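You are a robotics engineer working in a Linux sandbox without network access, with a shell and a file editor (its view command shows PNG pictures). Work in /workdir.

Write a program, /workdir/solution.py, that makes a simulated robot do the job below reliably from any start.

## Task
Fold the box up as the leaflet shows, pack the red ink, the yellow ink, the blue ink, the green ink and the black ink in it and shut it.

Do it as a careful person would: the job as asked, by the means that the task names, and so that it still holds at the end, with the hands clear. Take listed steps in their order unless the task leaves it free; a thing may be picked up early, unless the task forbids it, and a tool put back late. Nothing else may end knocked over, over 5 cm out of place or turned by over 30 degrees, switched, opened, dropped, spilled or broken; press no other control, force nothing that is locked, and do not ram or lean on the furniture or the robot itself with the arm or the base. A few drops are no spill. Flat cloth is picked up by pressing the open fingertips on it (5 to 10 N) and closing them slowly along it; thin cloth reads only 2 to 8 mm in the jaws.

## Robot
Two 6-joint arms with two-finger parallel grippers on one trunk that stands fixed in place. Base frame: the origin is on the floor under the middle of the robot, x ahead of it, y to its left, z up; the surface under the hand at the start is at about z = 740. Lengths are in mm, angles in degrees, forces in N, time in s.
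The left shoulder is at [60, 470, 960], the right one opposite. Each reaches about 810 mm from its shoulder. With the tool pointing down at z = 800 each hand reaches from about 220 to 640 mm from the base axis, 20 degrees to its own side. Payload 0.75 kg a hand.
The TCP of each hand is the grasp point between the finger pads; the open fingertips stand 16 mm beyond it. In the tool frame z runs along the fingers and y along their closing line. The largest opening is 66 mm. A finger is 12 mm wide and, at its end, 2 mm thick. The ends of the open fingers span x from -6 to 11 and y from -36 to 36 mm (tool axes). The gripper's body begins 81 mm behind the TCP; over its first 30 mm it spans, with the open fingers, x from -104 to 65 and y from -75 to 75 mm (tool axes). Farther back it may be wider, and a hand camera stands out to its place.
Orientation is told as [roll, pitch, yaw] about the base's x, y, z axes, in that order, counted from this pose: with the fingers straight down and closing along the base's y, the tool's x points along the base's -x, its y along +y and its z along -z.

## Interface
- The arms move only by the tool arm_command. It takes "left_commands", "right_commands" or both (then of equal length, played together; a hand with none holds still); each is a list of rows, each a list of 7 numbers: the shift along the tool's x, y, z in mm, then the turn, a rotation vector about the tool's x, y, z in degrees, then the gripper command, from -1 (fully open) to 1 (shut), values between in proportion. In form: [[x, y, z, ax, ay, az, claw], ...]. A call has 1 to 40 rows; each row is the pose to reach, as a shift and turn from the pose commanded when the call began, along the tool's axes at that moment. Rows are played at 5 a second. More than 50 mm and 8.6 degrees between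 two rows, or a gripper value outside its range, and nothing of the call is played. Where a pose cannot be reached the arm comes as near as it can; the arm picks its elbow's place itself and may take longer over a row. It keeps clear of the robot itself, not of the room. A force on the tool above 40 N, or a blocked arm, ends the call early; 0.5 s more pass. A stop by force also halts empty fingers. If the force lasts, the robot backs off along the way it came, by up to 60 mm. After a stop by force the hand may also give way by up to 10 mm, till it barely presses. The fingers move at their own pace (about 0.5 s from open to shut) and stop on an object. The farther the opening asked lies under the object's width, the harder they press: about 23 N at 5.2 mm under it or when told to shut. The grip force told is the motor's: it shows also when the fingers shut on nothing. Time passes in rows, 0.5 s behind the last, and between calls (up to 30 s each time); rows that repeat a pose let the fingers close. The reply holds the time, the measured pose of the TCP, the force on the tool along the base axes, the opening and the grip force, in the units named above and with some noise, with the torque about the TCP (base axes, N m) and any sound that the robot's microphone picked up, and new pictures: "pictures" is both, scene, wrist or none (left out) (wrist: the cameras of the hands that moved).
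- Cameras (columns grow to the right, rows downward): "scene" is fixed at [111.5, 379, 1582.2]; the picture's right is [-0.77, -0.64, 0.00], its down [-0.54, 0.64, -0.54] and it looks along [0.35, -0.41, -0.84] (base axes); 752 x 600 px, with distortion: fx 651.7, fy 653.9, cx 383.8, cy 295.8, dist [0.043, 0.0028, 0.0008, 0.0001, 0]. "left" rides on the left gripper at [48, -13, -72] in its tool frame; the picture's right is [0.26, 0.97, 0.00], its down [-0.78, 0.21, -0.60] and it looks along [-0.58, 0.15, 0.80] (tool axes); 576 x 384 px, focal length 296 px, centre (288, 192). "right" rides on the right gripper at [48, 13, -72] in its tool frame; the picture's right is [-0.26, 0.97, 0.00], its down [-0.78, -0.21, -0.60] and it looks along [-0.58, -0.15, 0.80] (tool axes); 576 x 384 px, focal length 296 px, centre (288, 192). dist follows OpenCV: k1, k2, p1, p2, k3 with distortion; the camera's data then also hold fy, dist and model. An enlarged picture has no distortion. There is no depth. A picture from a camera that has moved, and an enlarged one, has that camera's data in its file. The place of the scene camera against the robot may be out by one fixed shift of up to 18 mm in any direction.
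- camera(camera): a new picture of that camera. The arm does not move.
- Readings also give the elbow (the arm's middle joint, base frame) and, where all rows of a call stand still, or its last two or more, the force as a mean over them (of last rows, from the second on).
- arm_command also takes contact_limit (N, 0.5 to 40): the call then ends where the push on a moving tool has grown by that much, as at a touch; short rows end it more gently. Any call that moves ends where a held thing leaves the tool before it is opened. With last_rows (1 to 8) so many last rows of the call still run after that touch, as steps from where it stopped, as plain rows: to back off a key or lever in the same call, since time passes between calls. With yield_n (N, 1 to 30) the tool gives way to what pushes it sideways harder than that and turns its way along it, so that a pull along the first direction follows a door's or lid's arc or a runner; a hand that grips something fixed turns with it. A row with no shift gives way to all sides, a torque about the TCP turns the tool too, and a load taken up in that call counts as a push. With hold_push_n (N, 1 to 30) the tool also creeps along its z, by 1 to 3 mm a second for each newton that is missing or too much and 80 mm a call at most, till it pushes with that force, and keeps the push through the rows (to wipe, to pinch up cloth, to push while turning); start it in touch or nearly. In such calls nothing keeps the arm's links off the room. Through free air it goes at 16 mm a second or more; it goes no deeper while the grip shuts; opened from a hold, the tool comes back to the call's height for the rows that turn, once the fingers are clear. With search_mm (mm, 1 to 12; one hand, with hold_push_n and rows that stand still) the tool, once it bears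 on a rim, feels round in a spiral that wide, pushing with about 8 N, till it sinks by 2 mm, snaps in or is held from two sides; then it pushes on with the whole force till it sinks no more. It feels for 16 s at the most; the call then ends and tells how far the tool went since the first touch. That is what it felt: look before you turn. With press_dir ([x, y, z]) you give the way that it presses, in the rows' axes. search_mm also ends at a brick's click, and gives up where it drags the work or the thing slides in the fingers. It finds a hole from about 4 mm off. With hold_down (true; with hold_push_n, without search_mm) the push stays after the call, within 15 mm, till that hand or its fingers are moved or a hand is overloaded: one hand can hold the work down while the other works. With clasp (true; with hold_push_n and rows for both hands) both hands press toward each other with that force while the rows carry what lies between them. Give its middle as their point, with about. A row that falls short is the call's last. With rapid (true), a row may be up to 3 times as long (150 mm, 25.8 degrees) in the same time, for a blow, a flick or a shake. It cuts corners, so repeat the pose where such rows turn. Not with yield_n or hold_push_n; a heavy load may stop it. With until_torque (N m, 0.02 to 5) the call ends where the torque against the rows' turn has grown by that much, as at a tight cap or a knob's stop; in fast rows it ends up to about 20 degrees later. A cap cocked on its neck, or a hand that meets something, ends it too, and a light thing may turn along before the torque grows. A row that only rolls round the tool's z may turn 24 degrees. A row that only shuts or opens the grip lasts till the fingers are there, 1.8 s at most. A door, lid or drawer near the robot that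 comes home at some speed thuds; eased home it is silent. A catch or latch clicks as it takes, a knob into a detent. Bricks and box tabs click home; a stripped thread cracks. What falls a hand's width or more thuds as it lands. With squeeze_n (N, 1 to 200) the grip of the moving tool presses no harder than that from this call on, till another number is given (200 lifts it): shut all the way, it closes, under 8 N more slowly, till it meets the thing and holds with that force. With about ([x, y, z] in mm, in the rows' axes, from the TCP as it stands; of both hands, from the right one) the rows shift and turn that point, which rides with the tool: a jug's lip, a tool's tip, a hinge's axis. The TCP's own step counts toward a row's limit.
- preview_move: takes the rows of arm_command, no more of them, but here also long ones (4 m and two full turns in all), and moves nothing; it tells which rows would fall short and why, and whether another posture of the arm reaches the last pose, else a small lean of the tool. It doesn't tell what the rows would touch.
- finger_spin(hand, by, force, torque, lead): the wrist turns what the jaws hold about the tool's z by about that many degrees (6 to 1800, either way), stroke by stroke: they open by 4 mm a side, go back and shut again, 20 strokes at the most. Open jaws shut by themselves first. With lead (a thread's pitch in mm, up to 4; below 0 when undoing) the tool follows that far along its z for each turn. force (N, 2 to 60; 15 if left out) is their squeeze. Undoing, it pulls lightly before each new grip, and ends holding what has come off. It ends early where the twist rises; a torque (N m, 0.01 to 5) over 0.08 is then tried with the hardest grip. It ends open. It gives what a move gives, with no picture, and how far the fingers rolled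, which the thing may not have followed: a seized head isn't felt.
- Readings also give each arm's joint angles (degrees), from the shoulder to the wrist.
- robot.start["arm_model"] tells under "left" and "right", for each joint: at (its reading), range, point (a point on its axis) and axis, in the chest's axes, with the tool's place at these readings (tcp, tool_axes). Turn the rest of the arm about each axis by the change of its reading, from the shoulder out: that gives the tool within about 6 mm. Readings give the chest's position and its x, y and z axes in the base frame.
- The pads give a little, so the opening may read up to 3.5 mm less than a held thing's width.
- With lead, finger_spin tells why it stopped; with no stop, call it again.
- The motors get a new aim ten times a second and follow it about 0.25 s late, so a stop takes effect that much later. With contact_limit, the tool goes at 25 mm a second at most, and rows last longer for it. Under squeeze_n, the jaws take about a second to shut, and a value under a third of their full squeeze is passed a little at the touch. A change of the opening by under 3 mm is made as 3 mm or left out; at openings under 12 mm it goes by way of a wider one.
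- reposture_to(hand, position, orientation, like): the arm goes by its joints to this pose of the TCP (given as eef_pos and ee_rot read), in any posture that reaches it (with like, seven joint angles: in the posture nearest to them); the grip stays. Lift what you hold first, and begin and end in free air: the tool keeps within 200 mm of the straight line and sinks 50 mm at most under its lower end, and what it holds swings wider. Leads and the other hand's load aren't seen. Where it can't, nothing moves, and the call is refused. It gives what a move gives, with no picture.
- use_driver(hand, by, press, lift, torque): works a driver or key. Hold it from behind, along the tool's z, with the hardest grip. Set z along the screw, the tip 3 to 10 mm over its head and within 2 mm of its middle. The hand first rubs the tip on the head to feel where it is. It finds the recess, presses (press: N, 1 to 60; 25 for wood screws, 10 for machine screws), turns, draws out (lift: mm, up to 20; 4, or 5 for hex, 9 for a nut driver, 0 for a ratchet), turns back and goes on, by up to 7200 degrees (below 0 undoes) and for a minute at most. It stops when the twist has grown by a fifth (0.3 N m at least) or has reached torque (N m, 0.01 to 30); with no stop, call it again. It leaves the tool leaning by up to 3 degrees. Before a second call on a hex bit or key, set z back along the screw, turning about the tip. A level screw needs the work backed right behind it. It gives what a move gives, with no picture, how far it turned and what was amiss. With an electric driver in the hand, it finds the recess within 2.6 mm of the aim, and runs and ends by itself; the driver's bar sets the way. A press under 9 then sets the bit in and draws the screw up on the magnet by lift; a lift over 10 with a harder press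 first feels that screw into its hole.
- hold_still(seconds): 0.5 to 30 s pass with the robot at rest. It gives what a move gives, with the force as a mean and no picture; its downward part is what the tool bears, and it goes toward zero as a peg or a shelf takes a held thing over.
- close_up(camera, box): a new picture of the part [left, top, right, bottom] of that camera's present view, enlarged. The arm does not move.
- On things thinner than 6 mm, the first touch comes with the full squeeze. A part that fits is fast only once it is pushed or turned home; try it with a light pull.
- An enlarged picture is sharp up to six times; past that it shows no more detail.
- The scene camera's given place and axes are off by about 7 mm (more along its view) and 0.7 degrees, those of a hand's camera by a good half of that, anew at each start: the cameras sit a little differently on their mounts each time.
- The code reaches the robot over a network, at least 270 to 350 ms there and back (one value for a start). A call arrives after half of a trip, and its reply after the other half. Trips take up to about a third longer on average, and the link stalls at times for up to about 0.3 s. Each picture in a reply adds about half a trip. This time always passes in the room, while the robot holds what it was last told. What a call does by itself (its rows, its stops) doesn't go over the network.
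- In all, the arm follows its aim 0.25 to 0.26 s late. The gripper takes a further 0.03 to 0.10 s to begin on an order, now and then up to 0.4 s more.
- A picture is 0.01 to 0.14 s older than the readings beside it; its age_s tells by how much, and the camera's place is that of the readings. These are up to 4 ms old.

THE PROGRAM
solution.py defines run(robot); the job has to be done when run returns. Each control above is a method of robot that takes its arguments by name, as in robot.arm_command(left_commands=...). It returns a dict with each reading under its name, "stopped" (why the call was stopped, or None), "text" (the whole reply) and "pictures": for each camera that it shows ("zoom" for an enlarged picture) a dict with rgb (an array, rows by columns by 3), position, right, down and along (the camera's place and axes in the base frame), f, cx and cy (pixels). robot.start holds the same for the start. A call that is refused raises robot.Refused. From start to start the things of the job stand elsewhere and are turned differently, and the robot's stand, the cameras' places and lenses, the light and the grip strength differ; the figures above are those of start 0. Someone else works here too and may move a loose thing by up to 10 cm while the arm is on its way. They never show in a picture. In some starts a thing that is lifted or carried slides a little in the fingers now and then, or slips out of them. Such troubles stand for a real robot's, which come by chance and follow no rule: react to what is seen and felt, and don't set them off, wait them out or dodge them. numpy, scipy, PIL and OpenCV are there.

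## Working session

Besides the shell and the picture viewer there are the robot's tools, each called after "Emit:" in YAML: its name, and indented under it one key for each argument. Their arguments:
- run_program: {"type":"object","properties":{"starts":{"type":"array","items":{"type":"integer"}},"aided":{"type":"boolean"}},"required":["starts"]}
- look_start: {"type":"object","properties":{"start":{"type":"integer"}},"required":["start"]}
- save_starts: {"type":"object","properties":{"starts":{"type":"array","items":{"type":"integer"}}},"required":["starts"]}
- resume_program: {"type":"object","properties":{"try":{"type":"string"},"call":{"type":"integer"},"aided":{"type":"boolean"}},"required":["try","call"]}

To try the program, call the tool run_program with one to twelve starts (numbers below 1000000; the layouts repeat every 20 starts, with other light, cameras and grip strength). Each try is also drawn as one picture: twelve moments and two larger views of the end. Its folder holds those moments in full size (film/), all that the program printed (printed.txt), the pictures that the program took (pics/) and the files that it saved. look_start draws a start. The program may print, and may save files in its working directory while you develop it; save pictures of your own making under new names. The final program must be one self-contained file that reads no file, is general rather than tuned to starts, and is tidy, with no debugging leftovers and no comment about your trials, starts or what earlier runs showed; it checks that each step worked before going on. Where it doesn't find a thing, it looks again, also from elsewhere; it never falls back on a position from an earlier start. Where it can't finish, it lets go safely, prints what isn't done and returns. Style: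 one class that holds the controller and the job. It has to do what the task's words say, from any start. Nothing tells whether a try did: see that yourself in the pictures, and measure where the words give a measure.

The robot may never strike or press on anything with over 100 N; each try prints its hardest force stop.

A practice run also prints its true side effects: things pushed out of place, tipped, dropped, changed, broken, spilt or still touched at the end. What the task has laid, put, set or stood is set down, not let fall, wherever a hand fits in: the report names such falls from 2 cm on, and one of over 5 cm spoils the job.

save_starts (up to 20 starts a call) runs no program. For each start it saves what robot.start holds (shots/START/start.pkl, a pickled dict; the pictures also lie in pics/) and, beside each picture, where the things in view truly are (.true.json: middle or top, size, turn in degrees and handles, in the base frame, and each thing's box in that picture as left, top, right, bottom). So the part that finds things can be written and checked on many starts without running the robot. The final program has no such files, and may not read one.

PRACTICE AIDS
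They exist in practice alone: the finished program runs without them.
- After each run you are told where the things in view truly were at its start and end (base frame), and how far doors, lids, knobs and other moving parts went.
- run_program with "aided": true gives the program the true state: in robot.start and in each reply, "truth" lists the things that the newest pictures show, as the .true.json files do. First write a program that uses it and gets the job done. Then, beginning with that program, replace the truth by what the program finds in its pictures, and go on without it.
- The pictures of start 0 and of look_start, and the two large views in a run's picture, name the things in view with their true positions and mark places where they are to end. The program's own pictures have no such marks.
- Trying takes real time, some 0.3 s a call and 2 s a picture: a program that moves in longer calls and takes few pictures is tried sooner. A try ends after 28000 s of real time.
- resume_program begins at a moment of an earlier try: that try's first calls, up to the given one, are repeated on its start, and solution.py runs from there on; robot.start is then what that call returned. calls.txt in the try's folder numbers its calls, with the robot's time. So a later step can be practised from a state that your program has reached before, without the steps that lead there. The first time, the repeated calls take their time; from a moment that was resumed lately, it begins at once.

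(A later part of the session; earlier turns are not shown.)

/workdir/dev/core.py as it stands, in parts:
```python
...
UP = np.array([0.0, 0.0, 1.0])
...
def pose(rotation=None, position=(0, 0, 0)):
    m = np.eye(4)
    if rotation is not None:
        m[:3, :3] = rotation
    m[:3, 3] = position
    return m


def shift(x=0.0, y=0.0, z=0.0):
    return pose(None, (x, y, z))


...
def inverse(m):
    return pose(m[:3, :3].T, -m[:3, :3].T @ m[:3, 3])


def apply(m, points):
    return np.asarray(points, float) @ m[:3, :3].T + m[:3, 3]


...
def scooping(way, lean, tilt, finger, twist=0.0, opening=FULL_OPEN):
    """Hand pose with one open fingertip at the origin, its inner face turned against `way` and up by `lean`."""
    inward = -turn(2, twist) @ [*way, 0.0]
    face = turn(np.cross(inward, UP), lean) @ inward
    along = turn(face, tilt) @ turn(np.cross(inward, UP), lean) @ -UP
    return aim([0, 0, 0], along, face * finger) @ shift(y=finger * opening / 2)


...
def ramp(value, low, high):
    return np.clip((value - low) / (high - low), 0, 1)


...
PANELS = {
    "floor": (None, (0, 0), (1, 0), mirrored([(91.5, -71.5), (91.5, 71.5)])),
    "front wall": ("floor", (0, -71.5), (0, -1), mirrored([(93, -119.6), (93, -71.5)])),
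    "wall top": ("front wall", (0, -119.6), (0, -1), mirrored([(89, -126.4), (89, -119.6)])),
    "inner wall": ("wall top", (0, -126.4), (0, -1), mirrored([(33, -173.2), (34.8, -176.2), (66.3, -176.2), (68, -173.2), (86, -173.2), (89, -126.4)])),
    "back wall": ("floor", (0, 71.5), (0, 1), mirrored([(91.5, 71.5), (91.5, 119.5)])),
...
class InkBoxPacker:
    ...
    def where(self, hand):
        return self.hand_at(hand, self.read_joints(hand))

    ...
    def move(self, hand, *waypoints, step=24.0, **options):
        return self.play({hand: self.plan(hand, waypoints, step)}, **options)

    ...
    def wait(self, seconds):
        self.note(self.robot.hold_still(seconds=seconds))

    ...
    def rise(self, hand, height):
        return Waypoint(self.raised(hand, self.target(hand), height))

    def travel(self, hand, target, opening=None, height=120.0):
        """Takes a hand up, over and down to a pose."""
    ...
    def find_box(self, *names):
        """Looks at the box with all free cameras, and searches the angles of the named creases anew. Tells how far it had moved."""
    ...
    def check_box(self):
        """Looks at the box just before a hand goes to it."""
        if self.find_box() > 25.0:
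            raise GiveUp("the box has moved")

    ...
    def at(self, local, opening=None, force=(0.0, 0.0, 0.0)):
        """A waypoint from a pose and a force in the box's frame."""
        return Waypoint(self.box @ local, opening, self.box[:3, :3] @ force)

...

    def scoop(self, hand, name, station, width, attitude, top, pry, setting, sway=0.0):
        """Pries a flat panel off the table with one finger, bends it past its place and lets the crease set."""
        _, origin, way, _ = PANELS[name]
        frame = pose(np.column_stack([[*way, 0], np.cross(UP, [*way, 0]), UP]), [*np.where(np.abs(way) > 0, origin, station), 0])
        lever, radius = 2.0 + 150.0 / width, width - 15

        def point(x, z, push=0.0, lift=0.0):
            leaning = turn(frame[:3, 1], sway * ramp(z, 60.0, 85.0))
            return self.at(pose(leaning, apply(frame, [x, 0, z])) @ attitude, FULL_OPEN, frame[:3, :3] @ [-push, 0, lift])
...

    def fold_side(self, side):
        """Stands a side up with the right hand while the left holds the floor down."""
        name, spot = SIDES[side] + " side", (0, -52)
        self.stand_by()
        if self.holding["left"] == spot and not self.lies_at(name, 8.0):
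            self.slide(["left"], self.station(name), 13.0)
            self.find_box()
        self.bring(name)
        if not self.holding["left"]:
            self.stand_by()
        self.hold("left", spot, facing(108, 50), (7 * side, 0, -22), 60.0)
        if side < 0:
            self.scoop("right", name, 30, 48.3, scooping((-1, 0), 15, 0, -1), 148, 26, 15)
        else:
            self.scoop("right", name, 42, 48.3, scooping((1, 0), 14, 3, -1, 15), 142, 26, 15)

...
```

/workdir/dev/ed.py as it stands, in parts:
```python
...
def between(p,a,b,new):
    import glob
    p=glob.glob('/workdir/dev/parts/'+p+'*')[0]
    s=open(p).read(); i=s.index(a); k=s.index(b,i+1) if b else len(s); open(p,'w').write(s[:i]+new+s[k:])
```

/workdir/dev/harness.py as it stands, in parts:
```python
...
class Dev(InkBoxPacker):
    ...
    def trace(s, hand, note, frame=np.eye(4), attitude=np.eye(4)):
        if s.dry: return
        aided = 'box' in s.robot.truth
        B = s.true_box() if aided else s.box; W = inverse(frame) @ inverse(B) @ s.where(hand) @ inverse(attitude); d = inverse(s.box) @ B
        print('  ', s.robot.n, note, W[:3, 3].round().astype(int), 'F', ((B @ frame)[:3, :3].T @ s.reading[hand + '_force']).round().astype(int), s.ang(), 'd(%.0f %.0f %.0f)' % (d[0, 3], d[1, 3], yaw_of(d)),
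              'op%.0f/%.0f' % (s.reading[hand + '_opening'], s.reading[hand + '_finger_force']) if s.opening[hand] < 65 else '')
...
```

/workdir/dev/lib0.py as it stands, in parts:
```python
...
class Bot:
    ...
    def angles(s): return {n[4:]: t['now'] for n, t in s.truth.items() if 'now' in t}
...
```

```bash
cd /workdir/dev; cat dry.py; cat harness.py; cat build.py; cat tail.py; cat parts/40_track*
```

```text
import sys; sys.path.insert(0,'/workdir/dev')
import shots, geom
from geom import cloud, body, forearm, Mock
from core import *
ns={'__name__':'sol','RESUME':None}; exec(open('/workdir/dev/core.py').read()+open('/workdir/dev/harness.py').read(),ns); Dev=ns['Dev']
NOM={'side':82,'ear':84,'front wall':46,'back wall':44,'wing':85,'flap':70,'lid':93}
LEAF=[(630,96),(606,40),(614,0),(610,0),(590,44),(638,0),(586,88),(648,16),(636,46),(634,-6),(636,116),(580,52),(598,24),(566,-70),(622,-12),(566,-105),(624,36),(630,-102),(632,18),(592,65)]
def dry(n,verbose=False,until=None):
    st,T=shots.shot(n); m=Mock(None,st); spy=ns['Spy'](m); j=Dev(spy); m.j=j; j.dry=True; worst={}; at={}; out=[]
    ns['print']=(lambda *a,**k: out.append(' '.join(map(str,a))))
    j.box=pose(turn(2,T['box']['yaw']),[*T['box']['centre'][:2],740])
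    inks={c:np.array([*T[c+' ink']['centre'][:2],740.]) for c in INKS if c+' ink' in T}
    for k,c in enumerate(INKS): inks.setdefault(c,np.array([250.+60*k,max(p[1] for p in inks.values())+0,740]))
    j.inks=inks; X,Y=TABLE_MAP[...,0],TABLE_MAP[...,1]; j.bare=((X>250)&(X<600)&(Y<max(105,max(p[1] for p in inks.values())+30))).astype(np.uint8)
    j.leaflet=LEAF[n]
    def find_box(*names):
        m.t+=5
        for k in names:
            if k=='back wall' and 'flap' in names: j.angles[k]=30
            elif k=='flap' and j.angles.get('lid',0)>70: j.angles[k]=90
            elif k=='front wall' and j.clicks: j.angles[k]=90
            else: j.angles[k]=next(v for w,v in NOM.items() if k.endswith(w))
        return 0
    j.find_box=find_box; j.look_at_pot=lambda hand,c,grip:(j.travel(hand, j.raised(hand, grip @ shift(z=-75), 75), FULL_OPEN, 80),0)[1]; j.has_pot=lambda h:True
    rep=m.reply
    def reply():
        r=rep()
        if j.holding['left']=='wall': r['left_opening']=9; r['text']='heard: click, click' if not j.set_creases else ''
        return r
    m.reply=reply
    def view_blank(hand,*a):
        j.hand_view=lambda h:{}; j.fit_camera=lambda *a:(0,0,0); Dev.view_blank(j,hand,*a)
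    play=Dev.play; cache={}
    def chk(plans,**k):
        N=max(map(len,plans.values())); prev=dict(j.goal); free=sys._getframe(1).f_code.co_name=='swing'
        key=(j.box.tobytes(),str(j.angles),str(j.inks))
        if key not in cache:
            saved=j.inks; j.inks={}; cache.clear(); cache[key]=j.obstacles(); j.inks=saved
        for i in range(0,N):
            C={};w={}
            for h in HANDS:
                q,o=plans[h][min(i,len(plans[h])-1)][:2] if h in plans else (j.goal[h],j.opening[h])
                M=j.hand_at(h,q); C[h]=apply(M,cloud(h,o)); F=forearm(j,h,q)
                if h in plans:
                    a=geom.env_clear(C[h],LEAF[n][0]); b=geom.env_clear(F,LEAF[n][0])
                    w[h[0]+'plat']=min(a[0],b[0]-40)+10; w[h[0]+'leaf']=min(geom.env_clear(np.vstack([C[h][C[h][:,1]<LEAF[n][1]+10],[[0,0,900]]]),LEAF[n][0])[1],b[1]-40)+15; B=apply(M,body(h,o)); w[h[0]+'low']=B[:,2].min()-740+5
                    z=C[h][(C[h][:,1]>25)]; 
                    pots=[p for c,p in j.inks.items() if c not in spy.tag and c not in j.packed]
                    if pots: w[h[0]+'pots']=12+min(np.linalg.norm(np.maximum(np.c_[np.linalg.norm(C[h][:,:2]-p[:2],axis=1)-21,C[h][:,2]-761],0),axis=1).min() for p in pots)
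                    w[h[0]+'q5']=abs(q[4])+8; w[h[0]+'dq']=35-abs(q-prev[h]).max(); prev[h]=q
                    if free: w[h[0]+'free']=cache[key].query(C[h],distance_upper_bound=40)[0].min()+5
            w['hands']=cKDTree(C['left']).query(C['right'],distance_upper_bound=50)[0].min()
            W=worst.setdefault(spy.tag,{})
            for k_,v in w.items():
                if v<W.get(k_,1e9): W[k_]=v; hh='left' if k_[0]=='l' else 'right' if k_[0]=='r' else list(plans)[0]; at[spy.tag,k_]=apply(inverse(j.box),j.hand_at(hh,prev[hh])[:3,3]).round().astype(int).tolist()
        return play(j,plans,**k)
    j.play=chk; ns['STOP']=until; j.take_stock=lambda: (_ for _ in ()).throw(KeyboardInterrupt)
    try:
        spy.tag='cal'
        for h in HANDS: j.park(h)
        for h in HANDS:
            for l in BLANK_LOOKOUTS: view_blank(h,*l)
            j.park(h)
        spy.tag='survey'
        for hand,x,y,az in INK_LOOKOUTS: j.park(OTHER[hand]); j.travel(hand,pose(None,[x,y,970.])@facing(az,65),FULL_OPEN)
        j.carry_on()
        if 'x' in sys.argv:
            spy.tag='again'; j.angles.update({'back wall':52,'lid':51,'flap':64}); j.park('left'); j.park('right'); j.set_ajar(); print([j.goal[h].round() for h in HANDS])
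            spy.tag='lift'; j.lift_flap(); print(j.goal['left'].round())
            spy.tag='stock'
            for hand, y in (("left", -170), ("right", 200)): j.park(hand); j.travel(hand, j.within_reach(hand, j.box @ shift(0, y, 245) @ facing(90 * np.sign(-y), 80)), FULL_OPEN)
    except KeyboardInterrupt: pass
    except Exception:
        import traceback; print(spy.tag,traceback.format_exc()[-600:])
    print('#',n,'time',round(m.t),[l for l in out if 'Trying' in l],[l.split('carry')[1][:70] for l in out if 'carry' in l and float(l.split()[4])<4])
    if verbose: print('\n'.join(out))
    for t,w in worst.items():
        s=' '.join(f'{k}={v:.0f}'+str(at[t,k]).replace(' ','') for k,v in w.items() if v<20)
        if s: print('   ',t,s)
if __name__=='__main__':
    for n in eval(sys.argv[1]): dry(n,'v' in sys.argv[2:],next((a[2:] for a in sys.argv[2:] if a.startswith('u=')),None))


import pickle, traceback, time, os
np.set_printoptions(precision=1, suppress=True, linewidth=250)
NAMES = {'box front wall': 'front wall', 'box wall top': 'wall top', 'box inner wall': 'inner wall', 'box back wall': 'back wall', 'box lid': 'lid', 'box lid flap': 'flap'}
for a, b in (('right', 'near'), ('left', 'far')):
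    NAMES.update({f'box {a} side': f'{b} side', f'box {a} front ear': f'{b} front ear', f'box {a} back ear': f'{b} back ear', f'box {a} lid wing': f'{b} wing'})
SHORT = {n: ''.join(w[0] for w in n.split()) for n in CREASES}; SHORT.update({'lid': 'lid', 'flap': 'flap', 'near wing': 'nW', 'far wing': 'fW'})
class Spy:
    def __init__(s, robot, n0=0):
        s._r = robot; s.start = robot.start; s.Refused = robot.Refused; s.n = n0; s.log = []; s.fits = []; s.truth = {}; s.tag = ''; s.job = None; s.shown = {}; s.npic = 0
        s.note('start', {}, robot.start)
    def note(s, name, kw, r):
        for t in r.get('truth', []) or []: s.truth[t['name']] = dict(t, n=s.n)
        if name != 'start':
            for c, p in (r.get('pictures') or {}).items(): p['index'] = s.npic; p['n'] = s.n; s.npic += 1
        e = {k: v for k, v in r.items() if k != 'text'}; e['pictures'] = {c: {k: v for k, v in p.items() if k != 'rgb'} for c, p in (r.get('pictures') or {}).items()}
        extra = [l[:110] for l in r['text'].split('\n') if l and not l.startswith(('time_s', 'left_', 'right_', 'chest', 'left joints', 'right joints')) and 'times; it has' not in l and not l.startswith('stops so far')]
        if extra and name not in ('start', 'camera', 'close_up'): print('   !', s.n, extra)
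        e.update(tag=s.tag, call=name, n=s.n, extra=extra)
        j = s.job
        if j is not None: e.update(state=pickle.dumps({k: v for k, v in j.__dict__.items() if k not in ('robot', 'bare', 'reading', 'scene') and not callable(v)}))
        s.log.append(e)
    def __getattr__(s, name):
        f = getattr(s._r, name)
        def call(**kw):
            r = f(**kw); s.n += 1; s.note(name, kw, r); return r
        return call
class Dev(InkBoxPacker):
    dry = False; fix = np.eye(4)
    def ck(s, name=None):
        if s.dry: return
        d = {k: v for k, v in s.__dict__.items() if k != 'robot' and not callable(v)}; d['reading'] = {k: v for k, v in s.reading.items() if k != 'pictures'}
        d['bare'] = np.packbits(s.bare)
        pickle.dump((s.robot.n, d, s.robot.truth), open(f'ck_{name or s.robot.n}.pkl', 'wb'))
    def begin(s, what):
        s.robot.tag = what; s.ck(); print('==', s.robot.n, 't%.0f' % s.reading['time_s'], what)
        s.robot.troubles = getattr(s.robot.job, '_tr', 0) + (what == 'find the box again'); s._tr = s.robot.troubles
        if STOP and what.startswith(STOP) or s._tr > MAXTR or s.reading['time_s'] > MAXT: raise KeyboardInterrupt
    def log(s, *a):
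        print('  ', s.robot.n, *a)
    def true_box(s):
        b = s.robot.truth['box']; return s.fix @ pose(turn(2, b['yaw']), [*b['centre'][:2], 740])
    def true_angles(s): return {NAMES[k]: t['now'] for k, t in s.robot.truth.items() if k in NAMES}
    def ang(s):
        out = []
        for n, a in s.true_angles().items():
            if abs(a - s.robot.shown.get(n, 0)) >= 2.5: out.append(f"{SHORT[n]}={a:.0f}"); s.robot.shown[n] = a
        return ' '.join(out)
    def trace(s, hand, note, frame=np.eye(4), attitude=np.eye(4)):
        if s.dry: return
        aided = 'box' in s.robot.truth
        B = s.true_box() if aided else s.box; W = inverse(frame) @ inverse(B) @ s.where(hand) @ inverse(attitude); d = inverse(s.box) @ B
        print('  ', s.robot.n, note, W[:3, 3].round().astype(int), 'F', ((B @ frame)[:3, :3].T @ s.reading[hand + '_force']).round().astype(int), s.ang(), 'd(%.0f %.0f %.0f)' % (d[0, 3], d[1, 3], yaw_of(d)),
              'op%.0f/%.0f' % (s.reading[hand + '_opening'], s.reading[hand + '_finger_force']) if s.opening[hand] < 65 else '')
    def fit_box(s, views, box, angles, creases):
        out = InkBoxPacker.fit_box(s, views, box, angles, creases)
        if not getattr(s, 'noted', False):
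            s.robot.fits.append(dict(n=s.robot.n, tag=s.robot.tag, views=[{k: v for k, v in w.items() if k not in ('rgb', 'level', 'clues')} for w in views], box=box, angles=dict(angles), creases=creases,
                set_creases=set(s.set_creases), out=out, truth=(s.true_box(), s.true_angles()) if 'box' in s.robot.truth else None))
        s.noted = True
        return out
    def log_box(s, box, angles, share, names):
        s.noted = False; text = ' '.join(f"{SHORT[n]}:{angles.get(n, 0):.0f}" for n in names); bad = False
        if 'box' in s.robot.truth:
            d = inverse(s.true_box()) @ box; A = s.true_angles(); bad = np.linalg.norm(d[:2, 3]) > 5 or abs(yaw_of(d)) > 2.5
            wrong = {n: angles.get(n, 0) - a for n, a in A.items() if abs(angles.get(n, 0) - a) > (5 if n in names or n == 'back wall' else 10)}
            bad |= any(abs(e) > 12 for e in wrong.values())
            text += ' e(%.0f %.0f %.0f) ' % (d[0, 3], d[1, 3], yaw_of(d)) + ' '.join(f"{SHORT[n]}{e:+.0f}" for n, e in wrong.items()) + ' | ' + s.ang() + (' tilt %d' % s.robot.truth['box']['tilt'] if s.robot.truth['box']['tilt'] else '')
        print('  ', s.robot.n, 'VISION' if bad else 'see', 'q%.2f' % share, '(%.0f %.0f %.0f)' % (box[0, 3], box[1, 3], yaw_of(box) % 360), text)
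    def calibrate(s):
        InkBoxPacker.calibrate(s); s.noted = False
        if 'box' in s.robot.truth: s.fix = shift(*(s.box[:3, 3] - s.true_box()[:3, 3])); print('fix', s.fix[:3, 3], 'yaw %.1f' % yaw_of(inverse(s.true_box()) @ s.box))
    def note_inks(s, views):
        seen = InkBoxPacker.note_inks(s, views); T = s.robot.truth
        print('  ', s.robot.n, 'inks', ' '.join(c + str(s.inks[c][:2].round().astype(int)) + ('e%.0f' % np.linalg.norm((s.inks[c] - apply(s.fix, T[c + ' ink']['centre']))[:2]) if c + ' ink' in T else '') for c in INKS if c in seen))
        return seen
def revive(robot, blob):
    n, d, truth = pickle.loads(blob)
    spy = Spy(robot, n); job = Dev.__new__(Dev); job.__dict__.update(d); job.robot = spy; spy.truth = dict(truth, **spy.truth)
    job.tries = Counter()
    job.bare = np.unpackbits(job.bare)[:TABLE_MAP[..., 0].size].reshape(TABLE_MAP.shape[:2])
    return job
def run(robot):
    job = revive(robot, RESUME) if RESUME else Dev(Spy(robot))
    job.robot.job = job; job._tr = 0
    try: experiment(job)
    except KeyboardInterrupt: pass
    except Exception: print(traceback.format_exc()[-1500:])
    finally:
        pickle.dump((job.robot.log, job.robot.fits), open('log.pkl', 'wb')); job.ck('end'); print('END t%.0f' % job.reading['time_s'], job.robot.n)
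STOP = None; MAXTR = 7; MAXT = 2600
def experiment(s):
    if RESUME: s.work = s.carry_on
    s.run()
"""build.py [final | dev | EXP.py [RUNDIR CKNAME]]"""
import sys,glob,pickle,os,re
os.chdir('/workdir/dev')
core=''.join(open(f).read() for f in sorted(glob.glob('parts/*.py')))
open('core.py','w').write(core)
if len(sys.argv)>1 and sys.argv[1]=='final':
    lines=[l for l in core.split('\n') if not re.match(r'\s*self\.(trace|log|log_box|begin|ck)\(',l)]
    open('../solution.py','w').write('\n'.join(lines)+open('tail.py').read())
elif len(sys.argv)>1:
    res=None
    if len(sys.argv)>2:
        r,st=(sys.argv[2].split('_')+['*'])[:2]
        d=sorted(glob.glob(f'/workdir/runs/{int(r):03d}_start{st}'))[0]; name=sys.argv[3]
        if os.path.exists(f'{d}/ck_{name}.pkl'): res=open(f'{d}/ck_{name}.pkl','rb').read()
        else:
            _,D,_=pickle.load(open(f'{d}/ck_end.pkl','rb')); L=pickle.load(open(d+'/log.pkl','rb'))[0]; n=int(name); T={}
            for e in L:
                if e['n']<=n:
                    for t in e.get('truth') or []: T[t['name']]=dict(t,n=e['n'])
                    if 'left_eef_pos' in e: D['reading']={k:v for k,v in e.items() if k not in('pictures','truth','state')}
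                    if 'state' in e: D.update(pickle.loads(e['state']))
            res=pickle.dumps((n,D,T))
        print('resume',os.path.basename(d),'call',pickle.loads(res)[0])
    open('../solution.py','w').write(core+open('harness.py').read()+f'\nRESUME={res!r}\n'+('' if sys.argv[1]=='dev' else open(sys.argv[1]).read()))


def run(robot):
    InkBoxPacker(robot).run()

    # ---------------------------------------------------------------- finding the box in any state of folding

    def visible_edges(self, view, box, angles):
        """The box's edge points that a camera sees: place, way out across the edge, panel, and whether card lies behind."""
        poses = box @ np.array(list(panel_poses(angles).values()))
        use = np.array([True] + [abs(angles.get(name, 0.0)) > 30 for name in CREASES])[EDGE_CREASES]
        panel, eye = EDGE_PANELS[use], view["pose"][:3, 3]
        points = np.einsum("nij,nj->ni", poses[panel, :3, :3], EDGE_POINTS[use]) + poses[panel, :3, 3]
        normals, faces = np.einsum("nij,nj->ni", poses[panel, :3, :3], EDGE_NORMALS[use]), poses[panel, :3, 2]
        distance = np.linalg.norm(points - eye, axis=1, keepdims=True)
        out = np.cross(np.cross(faces, normals), (points - eye) / distance)
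        slant = np.linalg.norm(out, axis=1, keepdims=True)
        out *= np.where((out * normals).sum(1, keepdims=True) < 0, -1, 1) / np.maximum(slant, 1e-6)
        points += faces * np.sign((out * faces).sum(1, keepdims=True)) * CARD / 2
        origins = np.einsum("pji,pj->pi", poses[:, :3, :3], eye - poses[:, :3, 3])[:, None]
        rays = ((points + out - eye) / distance) @ poses[:, :3, :3]
        lengths = (CARD / 2 - origins[..., 2]) / np.where(np.abs(rays[..., 2]) < 1e-6, 1e-6, rays[..., 2])
        cells = np.clip(origins[..., :2] + lengths[..., None] * rays[..., :2] + MAP_CENTRE + 0.5, 0, 2 * MAP_CENTRE - 1).astype(int)
        hit = (PANEL_MAP[cells[..., 1], cells[..., 0]] == np.arange(len(poses))[:, None]) & (lengths > 0)
        nearest = np.where(hit, lengths, np.inf).min(0)
        keep = (nearest > distance[:, 0] - 4.0) & (slant[:, 0] > 0.3) & self.in_picture(view, *self.project(view, points))
        return points[keep], out[keep], panel[keep], np.isfinite(nearest[keep])

    def edge_profiles(self, view, edges, reach):
        """How much the picture looks like each edge at offsets of up to `reach` mm across it; NaN where the robot hides it."""
        points, out, _, inner = edges
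        pixels = self.project(view, points)[0]
        steps = np.arange(-reach - 2.0, reach + 2.1, 0.5)
        probes = pixels[:, None] + (self.project(view, points + out)[0] - pixels)[:, None] * steps[:, None]
        card, light, hidden, table = np.moveaxis(self.lookup(view["clues"], probes), -1, 0)
        rim = (card[:, :-8] + card[:, 2:-6] - card[:, 6:-2] - card[:, 8:]) / 2
        fold = np.abs(light[:, 2:-6] - light[:, 6:-2]) / 0.3
        likeness = np.where(inner[:, None], np.maximum(rim, 0.8 * np.tanh(fold)), rim) - 0.5 * table[:, :-8]
        return steps[4:-4], np.where((hidden[:, :-8] + hidden[:, 8:] > 0.5) & (table[:, :-8] < 0.5), np.nan, likeness)

    def support(self, views, box, angles, slack=2.0):
        """For each edge point in sight, its panel and how well the pictures show it (-0.5 to 1)."""
        panels, values = [], []
        for view in views:
            edges = self.visible_edges(view, box, angles)
            likeness = self.edge_profiles(view, edges, slack)[1].max(1)
            panels.append(edges[2][~np.isnan(likeness)])
            values.append(likeness[~np.isnan(likeness)])
        return np.concatenate(panels), np.concatenate(values)

    def search_pose(self, views, box, angles, span, swivel, step):
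        """The place within `span` mm and `swivel` degrees at which the box's silhouette fits best."""
        shifts, turns = np.arange(-span, span + 0.1, step), np.arange(-swivel, swivel + 0.1, step / 3.0)
        grid = np.stack(np.meshgrid(shifts, shifts, 0.0), -1).reshape(-1, 3)
        scores = -0.01 * np.linalg.norm(grid, axis=1) - 0.03 * np.abs(turns)[:, None]
        for view in views:
            points, out, _, inner = self.visible_edges(view, box, angles)
            for way, sign in ((-0.8 * step, 1), (0.8 * step, -1)):
                probes = (points + way * out)[~inner][::max(2, int(step / 2))]
                for row, angle in enumerate(turns if len(probes) else ()):
                    clues = self.lookup(view["clues"], self.project(view, apply(hinge(box[:3, 3], 2, angle), probes) + grid[:, None])[0])
                    scores[row] += sign * (clues[..., 0] - clues[..., 3]).sum(1)
        row, column = np.unravel_index(scores.argmax(), scores.shape)
        return shift(*grid[column]) @ hinge(box[:3, 3], 2, turns[row]) @ box

    def search_angle(self, views, box, angles, name, low, high):
        """The angle of one crease at which the pictures show the box best."""
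        options = np.arange(low, high, 2.0 if name in ("back wall", "lid", "front wall") else 4.0)
        scores = [(self.support(views, box, {**angles, name: a}, 2.5)[1] - 0.3).sum() - 0.03 * abs(a - angles.get(name, 0.0)) for a in options]
        return options[np.argmax(scores)]

    def refine(self, views, box, angles, reaches):
        """Fits the box's place and its creases to the edges nearby; each camera may be a little off."""
        start, first = box, np.array([angles.get(name, 0.0) for name in CREASES])
        spread = np.r_[8.0, 8.0, 3.0, np.where((first == 0) | [name in self.set_creases for name in CREASES], 0.05, 6.0), np.repeat([view.get("doubt", 1.5) for view in views], 3)]
        x = np.zeros(len(spread))
        for reach in reaches:
            poses = panel_poses(angles)
            axes = np.array([(box @ poses[name])[:3, :3] @ np.cross([*PANELS[name][2], 0], UP) for name in CREASES])
            pivots = np.array([apply(box @ poses[name], [*PANELS[name][1], CARD / 2]) for name in CREASES])
            rows, errors, weights = [], [], []
            for number, view in enumerate(views):
                columns = slice(3 + len(CREASES) + 3 * number, 6 + len(CREASES) + 3 * number)
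                view = dict(view, pose=shift(*x[columns]) @ view["pose"])
                points, out, panel, inner = edges = self.visible_edges(view, box, angles)
                steps, likeness = self.edge_profiles(view, edges, reach)
                likeness = np.nan_to_num(likeness) * np.exp(-0.5 * (steps / reach) ** 2)
                peak = np.maximum(likeness - 0.8 * likeness.max(1, keepdims=True), 0) * (np.abs(steps - steps[likeness.argmax(1)][:, None]) < 2)
                row = np.zeros((len(points), len(x)))
                row[:, :2], row[:, columns] = out[:, :2], -out
                row[:, 2] = np.radians(np.cross(points - box[:3, 3], out)[:, 2])
                row[:, 3:3 + len(CREASES)] = np.radians((np.cross(points[:, None] - pivots, out[:, None]) * axes).sum(2)) * HANGS_ON[panel]
                rows.append(row)
                errors.append(peak @ steps / np.maximum(peak.sum(1), 1e-6))
                weights.append(np.clip(likeness.max(1) - 0.25, 0, 1) * np.where(inner, 0.15, 0.4))
            rows, errors, weights, change = np.vstack(rows), np.concatenate(errors), np.concatenate(weights), np.zeros(len(x))
            for _ in range(4):
                weighted = rows.T * (weights / (1 + ((errors - rows @ change) / (0.3 * reach + 0.3)) ** 2))
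                change = np.linalg.solve(weighted @ rows + np.diag(spread**-2.0), weighted @ errors - x / spread**2)
            x += change
            box = shift(x[0], x[1]) @ hinge(start[:3, 3], 2, x[2]) @ start
            angles = {name: a + d for name, a, d in zip(CREASES, first, x[3:]) if a != 0}
        return box, angles

    def fit_box(self, views, box, angles, creases):
        """The box's place and angles, searching the given creases over their ranges; and the share of edges that agree."""
        box = self.search_pose(views, box, angles, 12.0, 5.0, 3.0)
        for name, (low, high) in creases.items():
            angles = {**angles, name: self.search_angle(views, box, angles, name, low, high)}
        box, angles = self.refine(views, box, angles, (6, 5, 4, 3, 3, 2, 2))
        values = self.support(views, box, angles)[1]
        return box, angles, (values > 0.35).sum() / max(len(values), 100)

    def find_box(self, *names):
        """Looks at the box with all free cameras, and searches the angles of the named creases anew. Tells how far it had moved."""
        self.wait(0.5)
        corners = np.vstack([apply(panel, np.c_[PANELS[name][3], 0 * PANELS[name][3][:, 0]]) for name, panel in panel_poses(self.angles).items()])
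        views = [self.hand_view(h) for h in HANDS if self.holding[h] is None and np.linalg.norm(self.target(h)[:3, 3] - self.box[:3, 3]) < 400]
        views.append(self.scene_view(apply(self.box, block(corners.min(0) - 20, corners.max(0) + 30, 500))))
        creases = {name: RANGES.get(name, (0, 120)) for name in names}
        box, angles, share = self.fit_box(views, self.box, self.angles, creases)
        if share < 0.75:
            loose = {name: RANGES.get(name, (0, 120)) for name in CREASES if name in angles and name not in self.set_creases}
            options = [(box, angles, share), self.fit_box(views, box, angles, {**loose, **creases})]
            if options[1][2] < 0.75:
                start = self.search_pose(views + [self.scene_view()], self.box, self.angles, 126, 45, 9)
                options.append(self.fit_box(views, start, self.angles, creases))
            box, angles, share = max(options, key=lambda option: (self.support(views, *option[:2])[1] - 0.3).sum())
        self.log_box(box, angles, share, names)
        if share < 0.55:
            raise GiveUp("the box is not seen well enough")
        way, self.angles = inverse(self.box) @ box, angles
        self.place_box(box)
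        return np.linalg.norm(way[:2, 3]) + 2.5 * abs(yaw_of(way))

    def place_box(self, box):
        """Notes a new pose of the box, and of the pots in it."""
        self.inks.update({colour: apply(box @ inverse(self.box), self.inks[colour]) for colour in self.packed})
        self.box = box

    def check_box(self):
        """Looks at the box just before a hand goes to it."""
        if self.find_box() > 25.0:
            raise GiveUp("the box has moved")
```

```bash
cd /workdir/dev; cat rolls.py; python rolls.py 052 3 | cut -c1-260; echo; python rolls.py 053 3 | cut -c1-260; diff parts_v4/05_blank.py parts/05_blank.py
```

```text
from lg import *
import glob,re,sys
K={'box front wall':'fw','box wall top':'wt','box inner wall':'iw','box right side':'ns','box left side':'fs','box right front ear':'nfe'}
for d in sorted(glob.glob(f'/workdir/runs/{sys.argv[1]}_*')):
    t=open(d+'/printed.txt').read()
    if 'roll the front' not in t: continue
    r=d.split('/')[-1]; r=f"{int(r[:3])}_{r.split('start')[1]}"
    L=load(r)[0]; byn={e['n']:e for e in L}
    t=t[t.index('roll the front'):]
    print(r); first=True
    for m in list(re.finditer(r'(\d+) (bent|rolled|pinched) (\[.*?\]) F (\[.*?\]).*(op\d+)',t))[:int(sys.argv[2])]:
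        n=int(m[1]); e=byn[n]; T={x['name']:x for x in e.get('truth') or []}
        if first:
            first=False;T0={x['name']:x for x in byn[n-1].get('truth') or []}; print('   before',' '.join(f"{v}={T0[k]['now']:.0f}" for k,v in K.items() if k in T0))
        print('  ',m[2],m[3],m[4],m[5],' '.join(f"{v}={T[k]['now']:.0f}" for k,v in K.items() if k in T))
52_1
   before fw=48 wt=3 iw=2 ns=80 fs=81 nfe=83
   bent [ 48 -55  51] [  5 -13  13] op41 fw=93 wt=59 iw=16 ns=81 fs=81 nfe=111
   rolled [ 49 -70  20] [ 6 -8  6] op41 fw=89 wt=94 iw=61 ns=90 fs=90 nfe=90
   pinched [ 46 -67  10] [ 1 -4 -4] op8 fw=90 wt=72 iw=108 ns=88 nfe=90
52_10
52_14
   before fw=45 wt=8 iw=4 ns=82 fs=81 nfe=82
   bent [ 47 -58  50] [ 11 -24  17] op40 fw=93 wt=49 iw=28 ns=81 fs=80 nfe=111
   rolled [ 48 -72  21] [ 6 -8  6] op41 fw=89 wt=97 iw=56 ns=90 fs=90 nfe=90
   pinched [ 46 -68  11] [-4  5 -3] op10 fw=90 wt=70 iw=108 ns=89 nfe=90
52_15
   before fw=48 wt=5 iw=2 ns=79 fs=80 nfe=82
   bent [ 48 -58  52] [  7 -16  17] op41 fw=94 wt=55 iw=17 ns=79 fs=79 nfe=115
   rolled [ 48 -71  22] [ 5 -7  8] op40 fw=89 wt=98 iw=54 ns=90 fs=90 nfe=90
   pinched [ 48 -69  10] [ 2 -4 -2] op9 fw=90 wt=71 iw=109 ns=88 nfe=90
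52_16
52_2
   before fw=44 wt=10 iw=5 ns=80 fs=81 nfe=83
   bent [ 49 -58  50] [  9 -20  13] op40 fw=93 wt=54 iw=21 ns=81 fs=81 nfe=110
   rolled [ 49 -70  21] [ 6 -9  7] op40 fw=88 wt=98 iw=54 ns=90 fs=90 nfe=90
   pinched [ 49 -67  11] [ 1 -3 -2] op12 fw=89 wt=71 iw=104 ns=88 nfe=90
52_4
   before fw=51 wt=1 iw=1 ns=77 fs=80 nfe=84
   bent [ 52 -55  52] [  7 -18  16] op41 fw=98 wt=52 iw=13 ns=75 fs=75 nfe=130
   rolled [ 51 -58  48] [  9 -13  23] op40 fw=92 wt=63 iw=29 ns=86 fs=86 nfe=112
   pinched [ 50 -69  32] [ 0 -4  0] op8 fw=90 wt=62 iw=117 ns=88 nfe=90
52_6
   before fw=50 wt=1 iw=1 ns=80 fs=80 nfe=82
   bent [ 48 -58  51] [  9 -20  15] op41 fw=95 wt=57 iw=13 ns=78 fs=78 nfe=122
   rolled [ 49 -71  23] [ 5 -9  7] op41 fw=88 wt=98 iw=51 ns=90 fs=90 nfe=90
   pinched [ 49 -69  11] [ 2 -7 -5] op8 fw=90 wt=71 iw=109 ns=88 nfe=90
52_7
   before fw=44 wt=11 iw=4 ns=76 fs=80 nfe=82
   bent [ 50 -57  51] [  8 -21  17] op41 fw=96 wt=55 iw=16 ns=78 fs=77 nfe=119
   rolled [ 50 -71  24] [ 4 -6  7] op41 fw=88 wt=97 iw=54 ns=90 fs=90 nfe=90
   pinched [ 48 -67  13] [ 2 -6 -3] op8 fw=90 wt=72 iw=108 ns=88 nfe=90
52_8
   before fw=44 wt=11 iw=6 ns=80 fs=80 nfe=82
   bent [ 49 -56  51] [  9 -21  17] op40 fw=94 wt=48 iw=27 ns=80 fs=80 nfe=109
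   rolled [ 48 -71  19] [  6 -10   6] op40 fw=88 wt=89 iw=66 ns=89 fs=89 nfe=90
   pinched [ 46 -69  12] [ 1 -3 -4] op9 fw=90 wt=72 iw=109 ns=88 nfe=90
52_9
   before fw=45 wt=11 iw=6 ns=86 fs=80 nfe=84
   bent [ 51 -58  47] [  6 -13  11] op41 fw=91 wt=33 iw=57 ns=85 fs=80 nfe=104
   rolled [ 50 -65  32] [ 6 -7 14] op41 fw=88 wt=35 iw=97 ns=84 fs=84 nfe=90
   pinched [ 49 -60   4] [-1  1 -7] op27 fw=90 wt=28 iw=124 ns=86 nfe=90

53_21
   before fw=43 wt=11 iw=6 ns=79 fs=82 nfe=84
   bent [ 50 -66  48] [  7 -16  15] op41 fw=95 wt=56 iw=16 ns=78 fs=78 nfe=120
   rolled [ 50 -70  23] [ 6 -8  8] op41 fw=88 wt=98 iw=53 ns=90 fs=91 nfe=90
   pinched [ 48 -67   9] [ 0 -2 -4] op8 fw=90 wt=70 iw=110 ns=88 nfe=90
53_23
   before fw=47 wt=8 iw=3 ns=80 fs=81 nfe=83
   bent [ 46 -68  49] [ 5 -9 11] op42 fw=102 wt=48 iw=12 ns=73 fs=70 nfe=146
   rolled [ 46 -60  56] [ 12 -18  29] op39 fw=98 wt=54 iw=14 ns=74 fs=75 nfe=129
   bent [ 47 -69  50] [ 10 -23  16] op41 fw=95 wt=56 iw=11 ns=78 fs=78 nfe=121
53_24
   before fw=44 wt=10 iw=6 ns=80 fs=80 nfe=82
   bent [ 52 -67  48] [  8 -18  15] op41 fw=95 wt=55 iw=16 ns=79 fs=78 nfe=116
   rolled [ 50 -72  22] [ 6 -7  7] op40 fw=88 wt=98 iw=54 ns=90 fs=90 nfe=90
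   pinched [ 48 -68  10] [-1  1 -2] op8 fw=90 wt=70 iw=110 ns=88 nfe=90
53_25
   before fw=44 wt=12 iw=6 ns=78 fs=81 nfe=83
   bent [ 48 -69  48] [  6 -14  15] op41 fw=97 wt=55 iw=15 ns=76 fs=76 nfe=130
   rolled [ 47 -63  52] [ 12 -19  27] op42 fw=92 wt=43 iw=47 ns=82 fs=82 nfe=106
   bent [ 49 -66  46] [ 2 -6  8] op44 fw=84 wt=53 iw=43 ns=82 fs=82 nfe=96
53_27
   before fw=49 wt=1 iw=1 ns=79 fs=81 nfe=84
   bent [ 48 -63  49] [ 3 -8 12] op41 fw=104 wt=41 iw=10 ns=70 fs=70 nfe=148
   rolled [ 48 -56  53] [ 7 -6 27] op40 fw=102 wt=56 iw=11 ns=72 fs=72 nfe=143
   bent [ 50 -64  49] [ 5 -9 12] op41 fw=98 wt=57 iw=8 ns=74 fs=74 nfe=129
53_29
   before fw=44 wt=12 iw=7 ns=76 fs=81 nfe=82
   bent [ 51 -65  50] [ 10 -18  14] op40 fw=96 wt=50 iw=18 ns=77 fs=76 nfe=119
   rolled [ 51 -60  51] [ 11 -16  25] op39 fw=92 wt=39 iw=52 ns=81 fs=81 nfe=105
   bent [ 52 -62  49] [ 5 -8  8] op42 fw=88 wt=44 iw=44 ns=80 fs=81 nfe=101
53_30
   before fw=46 wt=6 iw=4 ns=79 fs=81 nfe=82
   bent [ 49 -64  49] [  7 -14  13] op40 fw=97 wt=55 iw=13 ns=76 fs=76 nfe=132
   rolled [ 49 -62  37] [ 6 -6 15] op42 fw=88 wt=86 iw=31 ns=89 fs=92 nfe=91
   bent [ 50 -59  59] [  7 -11  18] op42 fw=83 wt=52 iw=24 ns=80 fs=81 nfe=91
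53_33
   before fw=45 wt=10 iw=5 ns=79 fs=81 nfe=83
   bent [ 47 -68  49] [  8 -20  15] op41 fw=95 wt=56 iw=14 ns=78 fs=78 nfe=119
   rolled [ 47 -73  23] [  6 -10   6] op41 fw=88 wt=98 iw=54 ns=90 fs=90 nfe=90
   pinched [ 45 -69  13] [ 2 -7 -4] op9 fw=90 wt=72 iw=108 ns=88 nfe=90
53_35
   before fw=50 wt=1 iw=1 ns=80 fs=81 nfe=83
   bent [ 47 -66  49] [ 4 -9 11] op41 fw=104 wt=43 iw=10 ns=70 fs=70 nfe=149
   rolled [ 48 -58  56] [ 11 -14  27] op40 fw=101 wt=54 iw=11 ns=71 fs=72 nfe=136
   bent [ 49 -66  48] [  5 -12  13] op43 fw=99 wt=57 iw=8 ns=74 fs=74 nfe=135
53_36
   before fw=48 wt=5 iw=2 ns=81 fs=81 nfe=83
   bent [ 50 -64  48] [  5 -11  11] op41 fw=101 wt=52 iw=10 ns=74 fs=70 nfe=145
   bent [ 52 -67  49] [ 11 -24  18] op41 fw=95 wt=60 iw=10 ns=79 fs=79 nfe=122
   rolled [ 51 -71  21] [ 6 -9  5] op40 fw=89 wt=98 iw=58 ns=90 fs=90 nfe=90
53_37
   before fw=50 wt=2 iw=1 ns=78 fs=81 nfe=84
   bent [ 48 -64  49] [ 4 -7  9] op42 fw=102 wt=48 iw=11 ns=72 fs=70 nfe=145
   bent [ 48 -69  49] [  8 -17  14] op42 fw=94 wt=60 iw=10 ns=80 fs=80 nfe=113
   rolled [ 47 -73  22] [ 5 -7  7] op41 fw=88 wt=98 iw=53 ns=90 fs=90 nfe=90
53_39
   before fw=43 wt=11 iw=7 ns=81 fs=82 nfe=83
   bent [ 49 -68  49] [ 10 -23  19] op40 fw=94 wt=55 iw=18 ns=80 fs=80 nfe=111
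   rolled [ 49 -71  22] [ 5 -9  6] op41 fw=89 wt=98 iw=56 ns=90 fs=90 nfe=90
   pinched [ 46 -69  10] [ 0  0 -5] op8 fw=90 wt=71 iw=109 ns=88 nfe=90
101,106c101,107
< # The left hand's way in rolling the front wall: the three creases' angles, its lean, opening and push, and its gap to the card.
< BENDING = ((48, 4, 3, 40, 30, 0, 6), (60, 9, 7, 36, 30, 2, 3), (70, 15, 12, 32, 32, 3, 3), (80, 22, 17, 28, 36, 4, 3),
<            (88, 30, 24, 25, 40, 5, 2), (91, 45, 40, 25, 42, 7, 1))
< EASING = ((90, 30, 5, 25, 40, 0, 3), (65, 25, 5, 30, 34, 0, 4), (48, 25, 5, 30, 34, 0, 12))
< ROLLING = ((60, 32, 6, 28, 34, 1, 3), (72, 40, 7, 26, 38, 2, 3), (80, 50, 8, 25, 44, 3, 2), (82, 68, 10, 22, 50, 4, 1),
<            (83, 88, 12, 18, 54, 5), (84, 94, 35, 12, 48, 6), (86, 94, 58, 6, 40, 6))
---
> # The left hand's way in rolling the front wall: the three creases' angles, its lean, opening and push,
> # its gap to the card, and how far along the inner wall it bears.
> BENDING = ((48, 4, 3, 40, 30, 0, 6, 30), (60, 9, 7, 36, 30, 2, 4, 27), (70, 15, 10, 32, 32, 3, 4, 23), (80, 24, 13, 28, 36, 5, 3, 20),
>            (88, 38, 16, 25, 40, 7, 2, 19), (91, 58, 20, 25, 42, 9, 1, 20))
> EASING = ((90, 30, 5, 25, 40, 0, 3, 24), (65, 25, 5, 30, 34, 0, 4, 30), (48, 25, 5, 30, 34, 0, 12, 30))
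> ROLLING = ((60, 32, 6, 28, 34, 1, 3, 30), (72, 40, 7, 26, 38, 2, 3, 30), (80, 50, 8, 25, 44, 3, 2, 30), (82, 68, 10, 22, 50, 4, 1, 30),
>            (83, 88, 12, 18, 54, 5, 0, 30), (84, 94, 35, 12, 48, 6, 0, 30), (86, 94, 58, 6, 40, 6, 0, 30))
```

```bash
cd /workdir/dev; cat geom.py | head -60; /workdir/pr 53_24 | sed -n '/raise the front/,/raise the back/p' | cut -c1-200
```

```text
import sys; sys.path.insert(0,'/workdir/dev')
from core import *
from scipy.spatial import cKDTree
def boxpts(x,y,z,st=9):
    g=[np.linspace(a,b,max(2,int(abs(b-a)/st)+1)) for a,b in (x,y,z)]
    P=np.stack(np.meshgrid(*g,indexing='ij'),-1); m=np.ones(P.shape[:3],bool); m[1:-1,1:-1,1:-1]=False
    return P[m]
def finger(o,s,b0=0):
    P=[]
    for b in np.r_[0,3,6,np.arange(10,76,6.5)]:
        if b<b0: continue
        for x in np.linspace(-4.8-.33*b,4.8+.36*min(b,68),2+int(b/12)):
            P+=[(x,s*(o/2+.09*b),-b),(x,s*(o/2+2.7+.33*min(b,65)),-b)]
    return np.array(P)
_c={}
def body(h,o):
    k=(h,round(o))
    if k not in _c:
        cy=-14 if h=='left' else 14
        _c[k]=np.vstack([boxpts((-24,20),(-75,75),(-125,-97)),boxpts((-28,24),(-26,26),(-150,-125)),boxpts((-32,28),(-36,36),(-235,-150),14),
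          boxpts((-107,-60),(-24,24),(-152,-108)),boxpts((-60,-24),(-15,15),(-140,-115)),boxpts((42,64),(cy-11,cy+11),(-108,-84)),boxpts((20,42),(cy-4,cy+4),(-112,-98))]+
          [boxpts((-22,20),(s*(o/2+3),s*(o/2+22)),(-97,-75)) for s in(-1,1)])
    return _c[k]
def cloud(h,o,b0=0): return np.vstack([body(h,o),finger(o,1,b0),finger(o,-1,b0)])
def forearm(j,h,q):
    e,w,_=j.links(h,q); return e+(w-e)*np.linspace(0,1,10)[:,None]
def env_clear(P,xl=565):
    plat=np.linalg.norm(np.maximum(np.c_[P[:,0]-182,P[:,2]-835,800-P[:,2]],0),axis=1)
    leaf=-(P[:,0]-xl)*np.cos(np.radians(25))+(P[:,2]-740)*np.sin(np.radians(25))
    return plat.min(),leaf.min()
class Mock:
    class Refused(Exception): pass
    def __init__(s,job,start): s.j=job; s.start=start; s.t=0; s.worst={}
    def reply(s):
        j=s.j; r=dict(stopped=None,text='',time_s=s.t,pictures={})
        for h in HANDS:
            M=j.links(h,j.goal[h])[2]; r[h+'_eef_pos']=M[:3,3]; r[h+'_ee_rot']=Rotation.from_matrix(M[:3,:3]@np.diag([-1.,1,-1])).as_euler('xyz',degrees=True)
            q=j.goal[h]*JOINT_SIGN[h]; r[h+'_joint angles']=[q[0],q[1],0,*q[2:]]; r[h+'_force']=np.zeros(3); r[h+'_opening']=j.opening[h]; r[h+'_finger_force']=0
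        return r
    def arm_command(s,**k):
        for key in ('left_commands','right_commands'):
            if key in k:
                R=[np.eye(4)]+[small_pose(np.array(r[:6])) for r in k[key]]
                for a,b in zip(R,R[1:]):
                    w=inverse(a)@b
                    if np.linalg.norm(w[:3,3])>50 or np.linalg.norm(rotation_vector(w))>8.6: print('ROW LIMIT',key,np.linalg.norm(w[:3,3]),np.linalg.norm(rotation_vector(w)))
        s.t+=.9+.2*len(k.get('left_commands',k.get('right_commands'))); return s.reply()
    def hold_still(s,seconds): s.t+=seconds+.4; return s.reply()
    def reposture_to(s,**k): s.t+=2; return s.reply()
def dry(xl):
    import pickle
    ns={'__name__':'sol'}; exec(open('/workdir/solution.py').read(),ns)
    Dev=ns['Dev']; n,d,truth=pickle.loads(ns['RESUME']); j=Dev.__new__(Dev); j.__dict__.update(d); j.__dict__.setdefault('force',{h:np.zeros(3) for h in HANDS}); j.__dict__.setdefault('angles',{})
    m=Mock(j,dict(j.reading,pictures={},text='')); spy=ns['Spy'](m,n); spy.truth=truth; j.robot=spy; spy.job=j
    Dev.snap=lambda *a,**k: None; Dev.hand_view=lambda *a,**k: None; Dev.show=lambda *a,**k: None; Dev.ck=lambda *a,**k: None; j.dry=True
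    play=Dev.play; worst={}; at={}
    def chk(s,plans,**k):
        n=max(map(len,plans.values())); prev=dict(s.goal)
        for i in range(n):
            C={};w={}
== 286 t562 raise the front wall
   295 see q0.97 (360 -204 181)  e(1 -0 1)  | 
   303 see q0.96 (360 -204 180)  e(2 -1 0)  | 
   316 see q0.99 (349 -189 181)  e(1 -0 1)  | 
   323 see q0.98 (350 -190 181)  e(0 0 1)  | 
   331 see q0.98 (350 -188 181)  e(0 -0 1)  | 
   332 down [111   3   1] F [8 4 9]  d(-0 -1 -1) 
   333 in [101   3   1] F [24  7  2]  d(-0 -1 -1) 
   334 pried [75 10 57] F [15  9  1]  d(-0 -1 -1) 
   336 popped [108   2   0] F [-2 -1  5]  d(-0 -1 -1) 
   337 under [101   1   1] F [17  6  5]  d(-0 -1 -1) 
   338 top [ 2  5 87] F [16  9  1] wt=7 d(-1 0 -2) 
   344 see q0.98 (351 -189 180) fw:0 e(0 1 1)  | iw=3
== 344 t669 raise the front wall
   350 see q0.97 (351 -188 180)  e(0 0 1)  | 
   351 down [109   3   0] F [ 0 -1 11]  d(-0 -0 -1) 
   352 in [98  5  1] F [19  8  2]  d(-0 -0 -1) 
   353 pried [78  9 55] F [18  8  0] fw=20 wt=21 iw=14 d(-0 -0 -1) 
   355 popped [108   3   2] F [-3 -1  3] fw=5 wt=9 iw=5 d(-0 -0 -1) 
   356 under [93  6  4] F [12  7  2]  d(-0 -1 -1) 
   357 top [ 2  3 88] F [17  9  2] fw=77 wt=19 iw=11 ffe=87 d(-0 -1 -1) 
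   363 see q0.93 (350 -187 180) fw:51 e(1 1 1) fw+8 wt-10 | fw=43 wt=10 iw=6 ffe=83
== 363 t710 roll the front wall in till it clicks
   372 see q0.93 (340 -99 181)  e(1 -0 1)  | fw=39
   374 bent [ 52 -67  48] F [  8 -18  15] ns=79 nfe=116 fw=95 wt=55 iw=16 fs=78 d(-1 0 -1) op41/0
   376 eased [  51 -139   61] F [-6 10 -4] nfe=83 fw=54 wt=31 iw=6 d(-1 0 -1) op35/0
   377 rolled [ 50 -72  22] F [ 6 -7  7] ns=90 nfe=90 fw=88 wt=98 iw=54 fs=90 d(-1 0 -1) op40/2
   381 pinched [ 48 -68  10] F [-1  1 -2] wt=70 iw=110 ffe=90 d(-2 3 0) op8/21
   383 wiped 10 [ 49 -69   6] F [-3 12 19] wt=77 iw=104 d(-2 2 -1) op8/21
   ! 385 ['heard: click, click']
   385 wiped 16 [ 49 -69   6] F [-2  8 23] wt=80 iw=100 d(-2 2 -1) op8/21
   395 see q0.94 (339 -102 181) fw:90 e(1 -0 1)  | 
== 395 t772 raise the back wall
```

```bash
cd /workdir/dev; rm -rf parts_v5; cp -r parts parts_v5; cat > e1.py <<'EOF'
from ed import *
between('60','    def scoop(','    def fold_side(','''    def scoop(self, hand, name, station, width, stance, top, setting, end=None):
        """Pries a flat panel off the table with one finger, bends it past its place and lets the crease set.

        The stance is the finger's lean, tilt and twist and the opening; it changes to `end` as the finger rises."""
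        _, origin, way, _ = PANELS[name]
        frame = pose(np.column_stack([[*way, 0], np.cross(UP, [*way, 0]), UP]), [*np.where(np.abs(way) > 0, origin, station), 0])
        lever, radius = 2.0 + 150.0 / width, width - 15

        def point(x, z, push=0.0, lift=0.0):
            lean, tilt, twist, opening = np.array(stance) + ramp(z, 24.0, 36.0) * np.subtract(end or stance, stance)
            return self.at(shift(*apply(frame, [x, 0, z])) @ scooping(way, lean, tilt, twist, opening), opening, frame[:3, :3] @ [-push, 0, lift])

        def arc(distance, angle, inward=0.0, onward=0.0):
            c, s = np.cos(np.radians(angle)), np.sin(np.radians(angle))
            return point(distance * c, low + distance * s, inward * c + onward * s, onward * c - inward * s)

        attitude = scooping(way, *stance)
        self.travel(hand, shift(*self.box[:3, :3] @ frame[:3, 0] * 26) @ point(width + 14, 24).pose @ shift(z=-30), stance[3])
        self.check_box()
        self.move(hand, point(width + 18, 20), point(width + 9, 8), point(width + 9, 0, lift=-2), step=9)
        low = (inverse(self.box) @ self.where(hand) @ inverse(attitude))[2, 3]
        self.trace(hand, "down", frame, attitude)
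        if self.angles.get(name, 0.0) < 12:
            self.move(hand, point(width + 9, low, 2, -3), point(width - 1, low, 4, -3), point(width - 1, low, 13, -3), step=3)
            self.trace(hand, "in", frame, attitude)
            self.move(hand, *[arc(width - 1, a, 13, min(lever, 0.5 * a)) for a in np.linspace(0, PRY, 11)], step=6)
            self.trace(hand, "pried", frame, attitude)
            self.wait(1.5)
            self.move(hand, arc(width, PRY - 2), arc(width + 10, PRY - 6), point(width + 8, 8), point(width + 8, low + 1), step=9)
            self.trace(hand, "popped", frame, attitude)
        self.move(hand, point(width - 4, low + 1, 1), point(width - 5, low + 1, 4), step=5)
        self.trace(hand, "under", frame, attitude)
        self.move(hand, *[arc(np.interp(a, [0, 50], [width - 6, radius]), a, np.interp(a, [30, 70, 105, 130], [5, 0, 0, 4]),
                              lever * np.interp(a, [70, 130], [1, 1.6])) for a in np.linspace(7, top, int(top / 7))], step=12)
        self.trace(hand, "top", frame, attitude)
        self.wait(setting)
        self.move(hand, *[arc(radius, a) for a in np.linspace(top, min(top, 90), 5)], point(0.8 * radius, radius + 4), point(0.9 * radius, radius + 37), step=14)
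        self.move(hand, self.rise(hand, 130))
        self.find_box(name)

''')
EOF
cat ed.py; grep -n "scooping(" parts/*.py
```

```text
def sub(p,a,b):
    import glob
    p=glob.glob('/workdir/dev/parts/'+p+'*')[0] if not p.endswith('.py') or p[0].isdigit() else '/workdir/dev/'+p
    s=open(p).read(); assert s.count(a)>=1,(p,a); open(p,'w').write(s.replace(a,b))
def between(p,a,b,new):
    import glob
    p=glob.glob('/workdir/dev/parts/'+p+'*')[0]
    s=open(p).read(); i=s.index(a); k=s.index(b,i+1) if b else len(s); open(p,'w').write(s[:i]+new+s[k:])
parts/00_head.py:125:def scooping(way, lean, tilt, finger, twist=0.0, opening=FULL_OPEN):
parts/60_fold.py:53:            self.scoop("right", name, 30, 48.3, scooping((-1, 0), 15, 0, -1), 148, 26, 15)
parts/60_fold.py:55:            self.scoop("right", name, 42, 48.3, scooping((1, 0), 14, 3, -1, 15), 142, 26, 15)
parts/60_fold.py:89:        attitude = scooping((side, 0), 12, 0, -1)
parts/60_fold.py:105:        self.scoop("left", "front wall", 0, 101.7, scooping((0, -1), 17, 0, -1), 88, 36, SETTING_TIME, 18)
parts/60_fold.py:109:        return self.at(shift(48, y, z) @ scooping((0, -1), lean, 0, -1, 0, opening) @ shift(y=opening), opening, force)
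```

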